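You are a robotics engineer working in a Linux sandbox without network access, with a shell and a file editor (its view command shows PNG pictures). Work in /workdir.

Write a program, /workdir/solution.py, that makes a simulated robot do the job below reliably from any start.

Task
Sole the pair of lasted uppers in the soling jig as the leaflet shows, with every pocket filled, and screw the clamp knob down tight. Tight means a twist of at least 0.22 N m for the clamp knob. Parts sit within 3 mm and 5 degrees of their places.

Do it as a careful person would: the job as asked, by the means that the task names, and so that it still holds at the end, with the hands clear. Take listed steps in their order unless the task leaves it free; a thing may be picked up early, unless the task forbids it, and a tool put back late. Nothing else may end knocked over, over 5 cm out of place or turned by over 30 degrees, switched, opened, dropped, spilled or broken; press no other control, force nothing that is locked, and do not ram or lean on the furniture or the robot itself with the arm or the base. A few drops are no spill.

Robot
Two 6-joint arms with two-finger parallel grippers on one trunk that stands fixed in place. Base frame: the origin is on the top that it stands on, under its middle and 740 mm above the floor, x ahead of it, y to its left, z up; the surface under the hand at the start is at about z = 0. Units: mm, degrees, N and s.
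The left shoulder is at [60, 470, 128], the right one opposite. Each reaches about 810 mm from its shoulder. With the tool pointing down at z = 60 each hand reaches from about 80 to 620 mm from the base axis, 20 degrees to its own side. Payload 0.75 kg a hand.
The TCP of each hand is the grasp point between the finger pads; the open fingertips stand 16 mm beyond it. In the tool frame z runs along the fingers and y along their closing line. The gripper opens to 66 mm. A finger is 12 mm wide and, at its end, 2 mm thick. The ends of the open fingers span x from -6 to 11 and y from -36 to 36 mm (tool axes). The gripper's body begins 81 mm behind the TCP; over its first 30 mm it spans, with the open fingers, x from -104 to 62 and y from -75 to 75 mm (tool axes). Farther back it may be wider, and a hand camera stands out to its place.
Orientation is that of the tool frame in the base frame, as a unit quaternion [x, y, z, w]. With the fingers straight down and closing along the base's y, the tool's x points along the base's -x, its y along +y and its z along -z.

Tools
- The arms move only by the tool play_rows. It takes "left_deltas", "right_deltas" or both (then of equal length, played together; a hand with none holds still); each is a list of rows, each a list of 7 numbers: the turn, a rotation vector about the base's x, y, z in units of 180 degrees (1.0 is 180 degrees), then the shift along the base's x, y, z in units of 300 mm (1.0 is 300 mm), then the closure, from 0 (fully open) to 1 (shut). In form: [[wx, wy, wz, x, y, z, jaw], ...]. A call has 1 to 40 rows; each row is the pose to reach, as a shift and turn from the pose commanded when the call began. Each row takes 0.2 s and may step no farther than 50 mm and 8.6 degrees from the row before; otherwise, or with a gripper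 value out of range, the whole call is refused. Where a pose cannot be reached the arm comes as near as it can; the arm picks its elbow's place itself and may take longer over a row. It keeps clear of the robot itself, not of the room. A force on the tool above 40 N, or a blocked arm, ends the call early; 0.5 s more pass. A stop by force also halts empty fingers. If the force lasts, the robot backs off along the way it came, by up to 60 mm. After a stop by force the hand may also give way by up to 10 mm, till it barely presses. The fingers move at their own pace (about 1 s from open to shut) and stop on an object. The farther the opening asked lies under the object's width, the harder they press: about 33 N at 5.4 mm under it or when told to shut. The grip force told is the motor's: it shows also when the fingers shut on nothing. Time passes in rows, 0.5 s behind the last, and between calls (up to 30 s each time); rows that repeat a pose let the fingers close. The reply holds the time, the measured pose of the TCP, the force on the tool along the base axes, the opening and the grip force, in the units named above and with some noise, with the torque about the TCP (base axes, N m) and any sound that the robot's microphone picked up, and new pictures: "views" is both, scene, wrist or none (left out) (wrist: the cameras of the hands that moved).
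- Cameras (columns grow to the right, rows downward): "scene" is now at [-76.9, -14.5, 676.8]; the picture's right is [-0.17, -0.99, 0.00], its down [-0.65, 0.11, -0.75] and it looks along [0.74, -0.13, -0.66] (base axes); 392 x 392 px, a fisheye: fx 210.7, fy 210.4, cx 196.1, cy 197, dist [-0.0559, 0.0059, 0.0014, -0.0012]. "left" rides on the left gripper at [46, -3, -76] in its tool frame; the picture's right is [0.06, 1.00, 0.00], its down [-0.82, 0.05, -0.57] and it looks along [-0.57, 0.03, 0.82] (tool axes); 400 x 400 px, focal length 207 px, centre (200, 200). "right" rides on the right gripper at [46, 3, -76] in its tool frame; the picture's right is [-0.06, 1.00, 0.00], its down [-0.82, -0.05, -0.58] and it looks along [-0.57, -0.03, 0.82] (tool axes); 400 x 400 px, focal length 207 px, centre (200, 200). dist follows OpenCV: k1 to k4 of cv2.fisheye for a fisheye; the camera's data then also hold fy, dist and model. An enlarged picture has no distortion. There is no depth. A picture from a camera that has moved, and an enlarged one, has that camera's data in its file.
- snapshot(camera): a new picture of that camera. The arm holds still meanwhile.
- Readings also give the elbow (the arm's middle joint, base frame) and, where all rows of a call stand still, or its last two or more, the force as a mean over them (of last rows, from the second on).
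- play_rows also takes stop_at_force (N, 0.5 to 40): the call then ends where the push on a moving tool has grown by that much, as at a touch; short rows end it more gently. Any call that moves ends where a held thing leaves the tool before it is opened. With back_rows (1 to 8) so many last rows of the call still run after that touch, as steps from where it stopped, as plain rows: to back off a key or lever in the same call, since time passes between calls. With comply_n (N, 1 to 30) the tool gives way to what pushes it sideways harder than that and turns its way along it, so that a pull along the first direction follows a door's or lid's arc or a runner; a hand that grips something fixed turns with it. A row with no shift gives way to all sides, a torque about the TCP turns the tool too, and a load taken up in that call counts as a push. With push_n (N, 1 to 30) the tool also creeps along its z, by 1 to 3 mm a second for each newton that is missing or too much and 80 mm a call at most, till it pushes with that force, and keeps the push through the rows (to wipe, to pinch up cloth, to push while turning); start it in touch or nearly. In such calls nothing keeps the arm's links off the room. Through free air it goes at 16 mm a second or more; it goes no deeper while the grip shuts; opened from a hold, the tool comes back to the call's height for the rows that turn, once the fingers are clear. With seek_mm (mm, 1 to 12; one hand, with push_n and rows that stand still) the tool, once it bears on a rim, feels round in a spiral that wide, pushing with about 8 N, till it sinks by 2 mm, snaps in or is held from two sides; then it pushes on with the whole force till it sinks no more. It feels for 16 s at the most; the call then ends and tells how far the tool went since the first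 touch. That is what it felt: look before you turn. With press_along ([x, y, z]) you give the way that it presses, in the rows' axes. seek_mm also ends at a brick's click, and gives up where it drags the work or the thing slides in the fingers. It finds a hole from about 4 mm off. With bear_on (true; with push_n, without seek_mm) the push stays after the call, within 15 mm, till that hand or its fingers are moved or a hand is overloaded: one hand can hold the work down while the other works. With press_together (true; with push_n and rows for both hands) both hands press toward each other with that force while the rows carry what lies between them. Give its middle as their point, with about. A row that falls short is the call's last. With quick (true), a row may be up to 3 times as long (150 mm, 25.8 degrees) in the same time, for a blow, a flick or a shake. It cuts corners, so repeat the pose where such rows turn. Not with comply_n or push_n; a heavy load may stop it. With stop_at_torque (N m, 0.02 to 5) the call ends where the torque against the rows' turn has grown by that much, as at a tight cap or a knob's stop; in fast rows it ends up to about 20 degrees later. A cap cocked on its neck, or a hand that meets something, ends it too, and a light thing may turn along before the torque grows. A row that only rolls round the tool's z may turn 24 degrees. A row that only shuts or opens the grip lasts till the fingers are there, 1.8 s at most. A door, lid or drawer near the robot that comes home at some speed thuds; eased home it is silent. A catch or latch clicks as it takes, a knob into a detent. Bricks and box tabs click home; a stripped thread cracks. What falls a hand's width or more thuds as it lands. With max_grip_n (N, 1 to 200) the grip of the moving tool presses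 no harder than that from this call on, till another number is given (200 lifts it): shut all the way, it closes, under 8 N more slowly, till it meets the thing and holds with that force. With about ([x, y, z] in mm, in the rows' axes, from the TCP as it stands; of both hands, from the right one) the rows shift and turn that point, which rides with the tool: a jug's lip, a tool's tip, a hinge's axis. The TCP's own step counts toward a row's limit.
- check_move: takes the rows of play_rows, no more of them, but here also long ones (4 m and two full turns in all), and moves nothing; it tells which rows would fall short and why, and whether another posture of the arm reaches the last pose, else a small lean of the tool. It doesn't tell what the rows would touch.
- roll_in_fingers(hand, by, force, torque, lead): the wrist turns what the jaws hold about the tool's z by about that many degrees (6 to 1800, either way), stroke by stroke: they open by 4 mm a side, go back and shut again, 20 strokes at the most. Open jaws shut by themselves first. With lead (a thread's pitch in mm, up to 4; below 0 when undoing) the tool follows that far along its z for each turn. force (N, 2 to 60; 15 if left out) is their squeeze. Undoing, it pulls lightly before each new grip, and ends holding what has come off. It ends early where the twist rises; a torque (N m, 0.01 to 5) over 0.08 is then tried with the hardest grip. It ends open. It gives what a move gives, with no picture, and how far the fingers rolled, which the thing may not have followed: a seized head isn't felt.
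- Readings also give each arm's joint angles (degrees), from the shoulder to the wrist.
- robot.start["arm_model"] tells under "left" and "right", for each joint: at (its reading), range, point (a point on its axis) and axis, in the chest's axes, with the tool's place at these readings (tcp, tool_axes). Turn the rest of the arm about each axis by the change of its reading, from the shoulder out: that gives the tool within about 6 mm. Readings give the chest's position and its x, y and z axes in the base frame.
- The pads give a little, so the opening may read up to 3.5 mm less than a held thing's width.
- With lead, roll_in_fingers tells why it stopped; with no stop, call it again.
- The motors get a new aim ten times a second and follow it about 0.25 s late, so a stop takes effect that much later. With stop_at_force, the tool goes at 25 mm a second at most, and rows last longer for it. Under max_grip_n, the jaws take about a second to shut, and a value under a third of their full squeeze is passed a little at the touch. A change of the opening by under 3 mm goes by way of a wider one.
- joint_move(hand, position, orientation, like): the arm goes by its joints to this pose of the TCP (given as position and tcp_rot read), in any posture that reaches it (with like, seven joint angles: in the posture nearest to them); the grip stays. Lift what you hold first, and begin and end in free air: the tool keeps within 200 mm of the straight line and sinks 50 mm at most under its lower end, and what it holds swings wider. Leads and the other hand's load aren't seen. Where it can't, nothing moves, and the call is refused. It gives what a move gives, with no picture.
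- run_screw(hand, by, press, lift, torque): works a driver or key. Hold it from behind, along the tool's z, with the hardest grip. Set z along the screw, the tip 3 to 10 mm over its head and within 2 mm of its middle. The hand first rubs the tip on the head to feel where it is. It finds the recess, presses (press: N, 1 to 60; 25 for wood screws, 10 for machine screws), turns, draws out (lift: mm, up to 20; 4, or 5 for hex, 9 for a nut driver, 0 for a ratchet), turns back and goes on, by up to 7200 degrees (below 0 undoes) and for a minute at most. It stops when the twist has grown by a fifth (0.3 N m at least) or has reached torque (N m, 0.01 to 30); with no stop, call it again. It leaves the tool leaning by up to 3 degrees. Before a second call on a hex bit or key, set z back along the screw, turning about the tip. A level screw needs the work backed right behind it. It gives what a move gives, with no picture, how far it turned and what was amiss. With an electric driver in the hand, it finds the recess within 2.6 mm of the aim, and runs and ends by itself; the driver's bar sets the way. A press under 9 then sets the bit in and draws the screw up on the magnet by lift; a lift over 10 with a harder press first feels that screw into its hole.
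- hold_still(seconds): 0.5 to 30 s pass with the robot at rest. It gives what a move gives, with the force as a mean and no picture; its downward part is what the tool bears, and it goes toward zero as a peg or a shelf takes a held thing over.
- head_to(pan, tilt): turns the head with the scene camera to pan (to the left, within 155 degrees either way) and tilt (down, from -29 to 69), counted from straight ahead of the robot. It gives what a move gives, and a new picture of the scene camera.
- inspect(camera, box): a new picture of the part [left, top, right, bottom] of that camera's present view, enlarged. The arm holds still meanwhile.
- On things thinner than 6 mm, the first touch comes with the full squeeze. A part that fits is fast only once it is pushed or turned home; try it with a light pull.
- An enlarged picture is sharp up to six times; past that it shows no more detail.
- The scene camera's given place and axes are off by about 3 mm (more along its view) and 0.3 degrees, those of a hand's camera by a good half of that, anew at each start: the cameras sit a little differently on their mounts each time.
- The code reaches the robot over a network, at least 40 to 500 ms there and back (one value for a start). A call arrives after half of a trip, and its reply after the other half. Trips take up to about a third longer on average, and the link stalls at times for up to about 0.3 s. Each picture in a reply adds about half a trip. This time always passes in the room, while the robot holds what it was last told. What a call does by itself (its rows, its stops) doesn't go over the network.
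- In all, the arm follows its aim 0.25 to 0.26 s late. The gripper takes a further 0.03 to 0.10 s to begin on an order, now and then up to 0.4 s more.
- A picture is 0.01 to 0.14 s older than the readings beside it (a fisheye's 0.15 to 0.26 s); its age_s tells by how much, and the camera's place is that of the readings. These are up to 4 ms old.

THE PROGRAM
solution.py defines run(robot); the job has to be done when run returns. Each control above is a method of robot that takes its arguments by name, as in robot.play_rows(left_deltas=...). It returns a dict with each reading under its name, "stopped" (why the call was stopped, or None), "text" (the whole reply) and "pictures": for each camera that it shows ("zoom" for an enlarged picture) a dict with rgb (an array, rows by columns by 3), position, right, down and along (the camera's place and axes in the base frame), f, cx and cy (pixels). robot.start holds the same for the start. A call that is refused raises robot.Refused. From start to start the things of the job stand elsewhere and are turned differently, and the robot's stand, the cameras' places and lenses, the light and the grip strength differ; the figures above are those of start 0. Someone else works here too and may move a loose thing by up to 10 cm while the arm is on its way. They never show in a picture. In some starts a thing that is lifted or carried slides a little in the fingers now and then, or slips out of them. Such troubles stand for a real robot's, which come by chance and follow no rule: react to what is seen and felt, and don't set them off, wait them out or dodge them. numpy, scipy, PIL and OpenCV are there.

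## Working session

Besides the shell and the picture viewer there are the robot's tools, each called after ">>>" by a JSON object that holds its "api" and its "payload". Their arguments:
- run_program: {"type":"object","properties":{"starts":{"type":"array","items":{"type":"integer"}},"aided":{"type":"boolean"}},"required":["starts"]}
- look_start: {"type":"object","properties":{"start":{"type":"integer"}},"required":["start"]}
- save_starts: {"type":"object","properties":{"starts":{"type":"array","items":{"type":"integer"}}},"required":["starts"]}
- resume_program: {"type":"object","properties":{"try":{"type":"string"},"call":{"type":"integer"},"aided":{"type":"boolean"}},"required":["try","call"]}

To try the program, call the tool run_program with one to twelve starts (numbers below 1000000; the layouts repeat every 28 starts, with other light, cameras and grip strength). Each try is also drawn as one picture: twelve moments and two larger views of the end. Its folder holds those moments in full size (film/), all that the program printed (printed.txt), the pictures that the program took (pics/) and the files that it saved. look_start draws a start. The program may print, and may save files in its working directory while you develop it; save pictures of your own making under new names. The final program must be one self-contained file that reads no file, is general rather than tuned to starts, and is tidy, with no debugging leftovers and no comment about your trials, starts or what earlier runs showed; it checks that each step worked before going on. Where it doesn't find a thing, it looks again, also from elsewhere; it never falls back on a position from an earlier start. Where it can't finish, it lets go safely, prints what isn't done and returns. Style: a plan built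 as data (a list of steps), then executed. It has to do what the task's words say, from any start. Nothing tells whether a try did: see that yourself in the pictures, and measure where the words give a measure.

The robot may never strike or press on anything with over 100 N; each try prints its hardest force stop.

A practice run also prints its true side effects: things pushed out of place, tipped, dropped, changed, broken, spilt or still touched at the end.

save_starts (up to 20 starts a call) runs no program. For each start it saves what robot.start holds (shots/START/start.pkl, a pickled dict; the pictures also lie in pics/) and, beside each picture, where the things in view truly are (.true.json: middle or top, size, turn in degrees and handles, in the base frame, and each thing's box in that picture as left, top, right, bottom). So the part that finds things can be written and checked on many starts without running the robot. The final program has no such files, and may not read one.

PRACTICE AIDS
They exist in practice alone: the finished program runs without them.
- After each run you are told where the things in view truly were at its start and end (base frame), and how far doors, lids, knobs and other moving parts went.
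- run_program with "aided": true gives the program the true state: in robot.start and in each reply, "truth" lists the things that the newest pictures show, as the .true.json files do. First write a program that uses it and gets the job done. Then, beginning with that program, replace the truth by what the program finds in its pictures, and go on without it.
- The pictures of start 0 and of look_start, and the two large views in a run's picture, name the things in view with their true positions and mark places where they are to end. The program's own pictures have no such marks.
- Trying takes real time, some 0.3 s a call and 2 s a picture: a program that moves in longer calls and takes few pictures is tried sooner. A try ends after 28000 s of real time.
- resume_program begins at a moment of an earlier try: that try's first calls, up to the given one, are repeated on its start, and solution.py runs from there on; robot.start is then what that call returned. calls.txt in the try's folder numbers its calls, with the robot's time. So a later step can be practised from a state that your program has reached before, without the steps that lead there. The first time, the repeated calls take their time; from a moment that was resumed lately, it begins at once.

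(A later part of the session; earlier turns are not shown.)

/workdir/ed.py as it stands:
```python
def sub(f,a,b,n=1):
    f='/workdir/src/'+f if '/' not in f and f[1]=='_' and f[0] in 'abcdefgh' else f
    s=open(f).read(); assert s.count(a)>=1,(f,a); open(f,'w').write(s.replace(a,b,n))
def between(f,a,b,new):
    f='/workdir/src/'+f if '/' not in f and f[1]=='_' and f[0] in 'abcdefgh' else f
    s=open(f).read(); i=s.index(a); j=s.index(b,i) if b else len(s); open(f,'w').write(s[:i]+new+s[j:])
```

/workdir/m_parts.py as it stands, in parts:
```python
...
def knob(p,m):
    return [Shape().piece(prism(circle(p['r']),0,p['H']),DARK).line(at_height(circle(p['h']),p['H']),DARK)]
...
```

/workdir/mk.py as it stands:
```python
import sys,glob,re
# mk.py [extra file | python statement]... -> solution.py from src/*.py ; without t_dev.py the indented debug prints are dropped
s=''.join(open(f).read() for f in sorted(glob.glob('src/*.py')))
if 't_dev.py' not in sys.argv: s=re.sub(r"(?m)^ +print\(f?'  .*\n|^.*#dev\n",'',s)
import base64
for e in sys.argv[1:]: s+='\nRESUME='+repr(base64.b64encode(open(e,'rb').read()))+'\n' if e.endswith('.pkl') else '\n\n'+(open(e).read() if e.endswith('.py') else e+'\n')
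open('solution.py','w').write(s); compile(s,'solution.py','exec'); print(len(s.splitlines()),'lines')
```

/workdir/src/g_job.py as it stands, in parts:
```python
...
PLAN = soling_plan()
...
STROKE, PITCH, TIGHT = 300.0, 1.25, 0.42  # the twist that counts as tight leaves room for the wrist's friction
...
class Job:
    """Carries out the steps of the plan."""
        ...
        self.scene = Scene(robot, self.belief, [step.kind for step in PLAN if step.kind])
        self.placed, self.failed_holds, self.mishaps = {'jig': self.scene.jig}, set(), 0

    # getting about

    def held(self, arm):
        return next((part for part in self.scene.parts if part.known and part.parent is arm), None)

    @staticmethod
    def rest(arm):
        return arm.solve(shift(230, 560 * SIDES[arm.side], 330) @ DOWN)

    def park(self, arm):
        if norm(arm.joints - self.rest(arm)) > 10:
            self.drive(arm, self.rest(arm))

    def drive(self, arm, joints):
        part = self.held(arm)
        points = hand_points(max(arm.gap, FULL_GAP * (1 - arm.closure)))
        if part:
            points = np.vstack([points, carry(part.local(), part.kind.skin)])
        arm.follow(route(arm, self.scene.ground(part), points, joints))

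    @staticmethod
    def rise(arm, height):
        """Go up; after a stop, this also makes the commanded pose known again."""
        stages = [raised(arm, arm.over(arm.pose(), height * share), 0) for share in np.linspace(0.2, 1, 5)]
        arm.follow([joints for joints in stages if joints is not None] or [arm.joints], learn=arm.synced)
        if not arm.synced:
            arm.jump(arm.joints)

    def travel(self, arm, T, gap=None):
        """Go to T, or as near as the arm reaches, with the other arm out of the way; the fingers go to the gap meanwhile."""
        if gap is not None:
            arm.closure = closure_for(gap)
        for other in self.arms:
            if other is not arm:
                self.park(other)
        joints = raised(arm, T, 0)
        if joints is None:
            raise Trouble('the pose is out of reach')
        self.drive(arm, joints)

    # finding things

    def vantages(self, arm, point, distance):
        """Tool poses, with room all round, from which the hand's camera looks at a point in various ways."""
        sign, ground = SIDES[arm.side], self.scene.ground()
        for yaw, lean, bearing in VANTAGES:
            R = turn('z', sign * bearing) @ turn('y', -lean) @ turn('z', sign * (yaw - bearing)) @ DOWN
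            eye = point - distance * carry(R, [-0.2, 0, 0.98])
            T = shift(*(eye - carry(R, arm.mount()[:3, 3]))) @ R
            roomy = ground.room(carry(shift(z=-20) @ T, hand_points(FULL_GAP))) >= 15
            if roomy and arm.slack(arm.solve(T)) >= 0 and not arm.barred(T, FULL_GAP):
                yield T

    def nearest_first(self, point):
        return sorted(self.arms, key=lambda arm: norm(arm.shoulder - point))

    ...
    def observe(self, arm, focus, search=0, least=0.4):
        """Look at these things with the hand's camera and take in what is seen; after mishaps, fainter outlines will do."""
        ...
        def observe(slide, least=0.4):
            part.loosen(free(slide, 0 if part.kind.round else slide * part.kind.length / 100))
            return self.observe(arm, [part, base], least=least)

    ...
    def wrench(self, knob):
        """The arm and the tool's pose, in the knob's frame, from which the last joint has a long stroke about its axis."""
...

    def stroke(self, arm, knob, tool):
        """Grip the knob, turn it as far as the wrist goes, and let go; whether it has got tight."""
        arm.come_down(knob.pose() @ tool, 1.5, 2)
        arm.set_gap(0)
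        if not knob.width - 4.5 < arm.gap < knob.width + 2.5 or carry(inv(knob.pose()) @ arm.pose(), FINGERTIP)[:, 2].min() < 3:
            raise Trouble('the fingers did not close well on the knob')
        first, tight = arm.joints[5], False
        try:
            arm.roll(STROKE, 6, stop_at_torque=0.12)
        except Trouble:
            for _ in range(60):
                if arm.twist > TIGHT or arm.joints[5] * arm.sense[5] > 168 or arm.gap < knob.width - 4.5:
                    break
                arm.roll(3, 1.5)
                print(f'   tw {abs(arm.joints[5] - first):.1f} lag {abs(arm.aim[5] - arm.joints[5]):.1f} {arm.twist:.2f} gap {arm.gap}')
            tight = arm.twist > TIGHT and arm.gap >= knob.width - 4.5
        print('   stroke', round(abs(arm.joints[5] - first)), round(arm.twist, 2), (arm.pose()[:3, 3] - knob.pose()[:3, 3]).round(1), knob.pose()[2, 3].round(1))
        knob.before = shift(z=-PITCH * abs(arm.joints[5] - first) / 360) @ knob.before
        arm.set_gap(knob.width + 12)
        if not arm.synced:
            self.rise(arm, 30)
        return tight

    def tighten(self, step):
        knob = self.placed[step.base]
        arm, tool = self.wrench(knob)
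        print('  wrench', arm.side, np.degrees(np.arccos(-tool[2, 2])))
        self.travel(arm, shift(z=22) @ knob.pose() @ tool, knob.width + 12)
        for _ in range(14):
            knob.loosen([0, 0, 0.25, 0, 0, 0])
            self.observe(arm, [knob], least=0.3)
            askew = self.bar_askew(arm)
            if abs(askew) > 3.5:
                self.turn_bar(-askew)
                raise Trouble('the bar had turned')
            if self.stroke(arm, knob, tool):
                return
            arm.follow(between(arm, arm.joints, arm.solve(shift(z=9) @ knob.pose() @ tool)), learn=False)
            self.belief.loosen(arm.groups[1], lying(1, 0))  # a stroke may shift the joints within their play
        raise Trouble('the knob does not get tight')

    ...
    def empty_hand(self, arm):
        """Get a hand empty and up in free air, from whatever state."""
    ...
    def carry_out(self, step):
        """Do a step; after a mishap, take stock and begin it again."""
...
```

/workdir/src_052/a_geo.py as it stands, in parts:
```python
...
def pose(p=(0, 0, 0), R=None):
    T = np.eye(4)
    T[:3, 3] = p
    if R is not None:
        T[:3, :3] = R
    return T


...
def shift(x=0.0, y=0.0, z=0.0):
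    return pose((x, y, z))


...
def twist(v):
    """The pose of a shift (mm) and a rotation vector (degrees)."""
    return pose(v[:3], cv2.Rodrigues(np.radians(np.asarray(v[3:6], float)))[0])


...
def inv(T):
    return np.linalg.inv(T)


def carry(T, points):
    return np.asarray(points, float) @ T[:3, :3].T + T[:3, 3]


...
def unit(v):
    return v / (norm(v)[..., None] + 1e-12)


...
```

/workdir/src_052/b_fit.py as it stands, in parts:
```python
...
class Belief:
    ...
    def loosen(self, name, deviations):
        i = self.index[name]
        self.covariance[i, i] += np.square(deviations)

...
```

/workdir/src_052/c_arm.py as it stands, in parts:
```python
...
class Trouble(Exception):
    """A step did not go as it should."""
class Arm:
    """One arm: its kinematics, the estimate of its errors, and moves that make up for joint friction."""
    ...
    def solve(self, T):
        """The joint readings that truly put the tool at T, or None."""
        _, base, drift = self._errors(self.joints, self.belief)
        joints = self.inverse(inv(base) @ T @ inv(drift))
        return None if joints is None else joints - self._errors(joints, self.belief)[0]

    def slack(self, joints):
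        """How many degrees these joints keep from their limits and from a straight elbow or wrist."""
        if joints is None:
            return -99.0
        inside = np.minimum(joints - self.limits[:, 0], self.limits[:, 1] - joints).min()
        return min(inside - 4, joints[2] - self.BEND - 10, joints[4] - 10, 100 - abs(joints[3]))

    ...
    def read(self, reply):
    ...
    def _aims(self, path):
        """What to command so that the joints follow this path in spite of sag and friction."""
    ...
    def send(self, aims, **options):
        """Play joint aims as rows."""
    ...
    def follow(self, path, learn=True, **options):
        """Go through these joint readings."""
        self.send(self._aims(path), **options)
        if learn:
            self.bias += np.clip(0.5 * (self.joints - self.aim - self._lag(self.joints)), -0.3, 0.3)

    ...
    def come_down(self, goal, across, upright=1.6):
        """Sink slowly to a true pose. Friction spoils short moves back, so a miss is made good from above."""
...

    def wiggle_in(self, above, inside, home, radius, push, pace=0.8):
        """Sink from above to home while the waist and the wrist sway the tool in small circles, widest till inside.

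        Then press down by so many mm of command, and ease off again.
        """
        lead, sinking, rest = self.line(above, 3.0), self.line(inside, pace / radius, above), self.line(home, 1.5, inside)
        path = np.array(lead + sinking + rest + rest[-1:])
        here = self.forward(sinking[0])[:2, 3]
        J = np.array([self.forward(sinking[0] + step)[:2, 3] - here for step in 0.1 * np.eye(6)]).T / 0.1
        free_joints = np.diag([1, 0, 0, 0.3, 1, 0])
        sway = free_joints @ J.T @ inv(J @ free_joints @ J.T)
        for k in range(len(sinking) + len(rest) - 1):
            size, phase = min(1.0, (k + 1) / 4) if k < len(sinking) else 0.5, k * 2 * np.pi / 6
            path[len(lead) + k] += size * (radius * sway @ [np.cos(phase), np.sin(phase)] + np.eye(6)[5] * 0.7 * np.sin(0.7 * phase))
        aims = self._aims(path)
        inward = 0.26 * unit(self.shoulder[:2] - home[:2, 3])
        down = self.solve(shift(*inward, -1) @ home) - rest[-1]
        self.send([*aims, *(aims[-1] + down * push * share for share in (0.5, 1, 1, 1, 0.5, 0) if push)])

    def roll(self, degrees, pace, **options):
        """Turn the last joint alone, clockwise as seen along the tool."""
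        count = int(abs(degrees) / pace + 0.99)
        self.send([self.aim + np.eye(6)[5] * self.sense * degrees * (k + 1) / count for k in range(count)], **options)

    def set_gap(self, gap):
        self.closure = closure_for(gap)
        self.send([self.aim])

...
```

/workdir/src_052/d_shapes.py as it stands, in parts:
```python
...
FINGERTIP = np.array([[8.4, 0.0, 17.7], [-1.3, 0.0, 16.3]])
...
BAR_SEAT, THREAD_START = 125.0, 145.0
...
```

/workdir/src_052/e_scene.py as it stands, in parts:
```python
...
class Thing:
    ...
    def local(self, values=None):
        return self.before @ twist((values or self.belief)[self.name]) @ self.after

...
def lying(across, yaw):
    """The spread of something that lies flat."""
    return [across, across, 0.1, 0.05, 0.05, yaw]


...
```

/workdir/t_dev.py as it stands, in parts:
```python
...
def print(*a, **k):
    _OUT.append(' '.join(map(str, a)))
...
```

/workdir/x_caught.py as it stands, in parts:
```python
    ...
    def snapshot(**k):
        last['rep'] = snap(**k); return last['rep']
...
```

```bash
cd /workdir && cat > _e1.py <<'EOF'
from ed import *
sub('c_arm.py', '''    def wiggle_in(self, above''', '''    def pressing(self, T):
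        """The change of the joints' aims that presses straight down at T, for each mm of command."""
        inward = 0.26 * unit(self.shoulder[:2] - T[:2, 3])
        return self.solve(shift(*inward, -1) @ T) - self.solve(T)

    def wiggle_in(self, above''')
sub('c_arm.py', '''        aims = self._aims(path)
        inward = 0.26 * unit(self.shoulder[:2] - home[:2, 3])
        down = self.solve(shift(*inward, -1) @ home) - rest[-1]
''', '''        aims, down = self._aims(path), self.pressing(home)
''')
s = open('src/g_job.py').read()
a, b = s.index('    def stroke(self'), s.index('    def tighten(self')
s = s[:a] + '''    @staticmethod
    def start_thread(arm):
        """Press the gripped knob down and turn it bit by bit; where it binds or climbs the stud, the thread has not taken it."""
        arm.send([arm.aim + arm.pressing(arm.pose()) * depth for depth in (2, 4, 6)])
        height = arm.pose()[2, 3]
        with suppress(Trouble):
            for turned in np.linspace(0.2, 1, 5) * STROKE:
                arm.roll(0.2 * STROKE, 6, stop_at_torque=0.15)
                if arm.pose()[2, 3] > height + 1.5:
                    return arm.roll(-turned, 6)

    @staticmethod
    def run_down(arm, knob):
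        """Turn the gripped knob as far as the wrist goes, and slowly once it bears on the bar; whether it has got tight."""
        with suppress(Trouble):
            arm.roll(STROKE, 6, stop_at_torque=0.12)
            return False
        for _ in range(60):
            if arm.twist > TIGHT or arm.joints[5] * arm.sense[5] > 168 or arm.gap < knob.width - 4.5:
                break
            arm.roll(3, 1.5)
            print(f'   tw {arm.joints[5]:.1f} lag {abs(arm.aim[5] - arm.joints[5]):.1f} {arm.twist:.2f} gap {arm.gap}')
        return arm.twist > TIGHT and arm.gap >= knob.width - 4.5

    def stroke(self, arm, knob, tool):
        """Grip the knob, turn it, and let go; whether it has got tight."""
        arm.come_down(knob.pose() @ tool, 1.5, 2)
        arm.set_gap(0)
        if not knob.width - 4.5 < arm.gap < knob.width + 2.5 or carry(inv(knob.pose()) @ arm.pose(), FINGERTIP)[:, 2].min() < 3:
            raise Trouble('the fingers did not close well on the knob')
        first, tight = arm.joints[5], False
        if knob.local()[2, 3] > THREAD_START - 2.5:
            self.start_thread(arm)
        else:
            tight = self.run_down(arm, knob)
        print('   stroke', round(abs(arm.joints[5] - first)), round(arm.twist, 2), (arm.pose()[:3, 3] - knob.pose()[:3, 3]).round(1), knob.pose()[2, 3].round(1))
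        knob.before = shift(z=-PITCH * abs(arm.joints[5] - first) / 360) @ knob.before
        arm.set_gap(knob.width + 12)
        if not arm.synced:
            self.rise(arm, 30)
        return tight

''' + s[b:]
s = s.replace("        for _ in range(14):\n            knob.loosen", "        for _ in range(18):\n            knob.loosen")
open('src/g_job.py', 'w').write(s)
EOF
python _e1.py; sed -n 1,22p src/a_geo.py; sed -n 255,290p src/g_job.py; grep -n "truth\|_truth" runs/051_start22/out.txt | head -3; grep -n "at 721" runs/051_start22/out.txt; grep "^==" runs/045_start92/out.txt | sed -n '1,3p;18,30p'; nproc
```

```text
"""Sole a pair of lasted uppers in the soling jig, and screw the clamp knob down.

PLAN lists the steps in the leaflet's order, and Job carries them out. The head's camera finds the parts. Each grip and
each placing is then guided by the hand's camera: outlines of the parts are laid on its pictures, which corrects both
where the things are and where the arm is. Every step is checked; after a mishap the table is surveyed anew.
"""
import re
from collections import namedtuple
from functools import cache
from itertools import cycle, islice, product

import cv2
import numpy as np
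from scipy.optimize import linprog
from scipy.spatial import ConvexHull
from scipy.spatial.transform import Rotation


# ---------------------------------------------------------------- geometry (mm; poses are 4 x 4)

def pose(p=(0, 0, 0), R=None):
    T = np.eye(4)
        perched = [part for part in parts if part.middle()[2] > 2.5]
        return perched or sorted(parts, key=lambda part: -SIDES.get(step.side, 0) * part.pose()[1, 3])[:count]

    def placings(self, step, holds, ground):
        """The ways in which these holds fit a part on its way into a step's seat."""
        lift = step.entry + 0.6 - step.kind.grips[0].tips if sinks(step) else 0
        return stations(holds, ground, step.kind, shift(z=lift) @ self.placed[step.base].pose() @ step.seat, step.entry + 6)

    def choose(self, step):
        """The part for a step, how to move it, and a spot on the table if it has to be set down on the way."""
        holds = [(arm, grasp) for arm, grasp in product(self.arms, grasps(step.kind)) if (arm, id(grasp)) not in self.failed_holds]
        exact = [(arm, grasp) for arm, grasp in holds if grasp.cost < ROUGH]
        options = []
        for part in self.candidates(step):
            ground = self.scene.ground(part)
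            places = self.placings(step, exact, ground)
            choice = next(permitted(pairings(stations(exact, ground, step.kind, part.pose()), places)), NO_CHOICE)
            options.append((choice.cost, part, choice, None))
            if choice.cost > 14:
                cost, first_leg, spot = relay(holds, ground, part, places)
                options.append((max(14, cost - 4), part, first_leg, spot))
            if choice.cost < 6:
                break
        cost, *best = min(options, key=lambda option: option[0])
        if cost == np.inf:
            self.rake(best[0])
            raise Trouble(f'no grip fitted the {step.kind.name} where it lay')
        return best

    def rake(self, part):
        """Draw a part over the table, out into the open, if there is a way."""
        for _, arm, tool, gap, way in islice(rakes(self.arms, self.scene.ground(part), part), 1):
            self.travel(arm, arm.over(tool, part.kind.height + 50), gap)
            planned = part.middle()
            part.loosen(lying(3, 3))
            self.observe(arm, [part], search=20)
1:keys ['stopped', 'text', 'clock', 'left_position', 'left_tcp_rot', 'left_wrist_force', 'left_torque', 'left_finger_gap', 'left_finger_force', 'left_joint angles', 'left_elbow', 'right_position', 'right_tcp_rot', 'right_wrist_force', 'right_torque', 'right_finger_gap', 'right_finger_force', 'right_joint angles', 'right_elbow', 'chest position', 'chest axes', 'head pan, tilt', 'taken', 'truth', 'pictures', 'arm_model']
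2:at 721 [('press', [369.0, -20.0, 133.0], 2), ('clamp', [366.0, -16.0, 164.0], 1)] [363.6, -19.1, 182.0] 34.9 65.9
== finding the things call 0 t 0
== left outsole call 30 t 73
== right outsole call 48 t 102
== left cap call 350 t 730
== right cap call 373 t 779
== press bar call 392 t 826
== clamp knob call 411 t 882
== tightening call 430 t 937
== checking the clamp call 521 t 1321
2
```

```bash
cd /workdir && python - <<'EOF'
from ed import *
sub('a_geo.py', "from collections import namedtuple\n", "from collections import namedtuple\nfrom contextlib import suppress\n")
EOF
cat > x_thread.py <<'EOF'
def _truth(rep):
    t = rep.get('truth') or []
    t = t.get('things', t) if isinstance(t, dict) else t
    return [(x.get('centre'), x.get('tilt')) for x in t if isinstance(x, dict) and 'knob' in x.get('name', '')]
def _run(robot):
    job = Job(robot); job.carry_out(PLAN[0])
    step = next(s for s in PLAN if s.name == 'clamp knob')
    if not job.carry_out(step): return
    knob = job.placed['clamp knob']; arm, tool = job.wrench(knob); seat = knob.before.copy()
    print('wrench', arm.side)
    see = lambda: _truth(robot.snapshot(camera=arm.side))
    pressing, roll, set_gap, S = Arm.pressing, Arm.roll, Arm.set_gap, dict(scale=1, log=[], undo=False)
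    Arm.pressing = lambda self, T: pressing(self, T) * S['scale']
    def new_roll(self, degrees, pace, **o):
        if not S['log']: S['z0'] = self.pose()[2, 3]; S['first'] = self.joints[5]; S['log'].append(f'z0 {S["z0"]:.1f} F {self.force[2]:.0f}')
        try: roll(self, degrees, pace, **o)
        finally: S['log'].append(f'{degrees:.0f}:{self.pose()[2, 3] - S["z0"]:+.1f}/{self.twist:.2f}' + ('' if self.synced else 'STOP'))
    def new_gap(self, gap):
        if gap > 0 and S['log']:
            print('TRIAL', S['tag'], ' '.join(S['log']), see(), f't {robot.clock:.0f}'); S['log'] = []
            if S['undo']:
                roll(self, -abs(self.joints[5] - S['first']) - 18, 8)
        set_gap(self, gap)
    Arm.roll, Arm.set_gap = new_roll, new_gap
    job.travel(arm, shift(z=22) @ knob.pose() @ tool, knob.width + 12)
    rng = np.random.default_rng(int(abs(knob.pose()[0, 3]) * 1000))
    def off(tilt, lat):
        a, b = rng.uniform(0, 2 * np.pi, 2)
        return shift(z=11) @ twist([lat * np.cos(a), lat * np.sin(a), 0, tilt * np.cos(b), tilt * np.sin(b), 0]) @ shift(z=-11)
    A, B = off(2, 2), off(3.5, 2.5)
    for tag, scale, D, undo in (('P0', 1, np.eye(4), 1), ('UA', 0, A, 1), ('PA', 1, A, 1), ('PB', 1, B, 1), ('UB', 0, B, 1), ('F1', 1, np.eye(4), 0), ('F2', 1, np.eye(4), 0)):
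        S.update(tag=tag, scale=scale, undo=undo)
        try:
            knob.loosen([0, 0, 0.25, 0, 0, 0]); job.observe(arm, [knob], least=0.3); print('  before', see())
            T = D @ tool
            if arm.slack(arm.solve(knob.pose() @ T)) < -2: T = shift(*D[:2, 3], 0) @ tool; S['tag'] += '-'
            job.stroke(arm, knob, T)
            if undo: knob.before = seat.copy()
            arm.follow(between(arm, arm.joints, arm.solve(shift(z=9) @ knob.pose() @ tool)), learn=False)
            job.belief.loosen(arm.groups[1], lying(1, 0))
        except Trouble as e:
            print('trouble', tag, e); S['log'] = []; job.empty_hand(arm); job.travel(arm, shift(z=22) @ knob.pose() @ tool, knob.width + 12)
    print('FINAL', see())
EOF
python mk.py t_dev.py x_thread.py
```

```text
2148 lines
```

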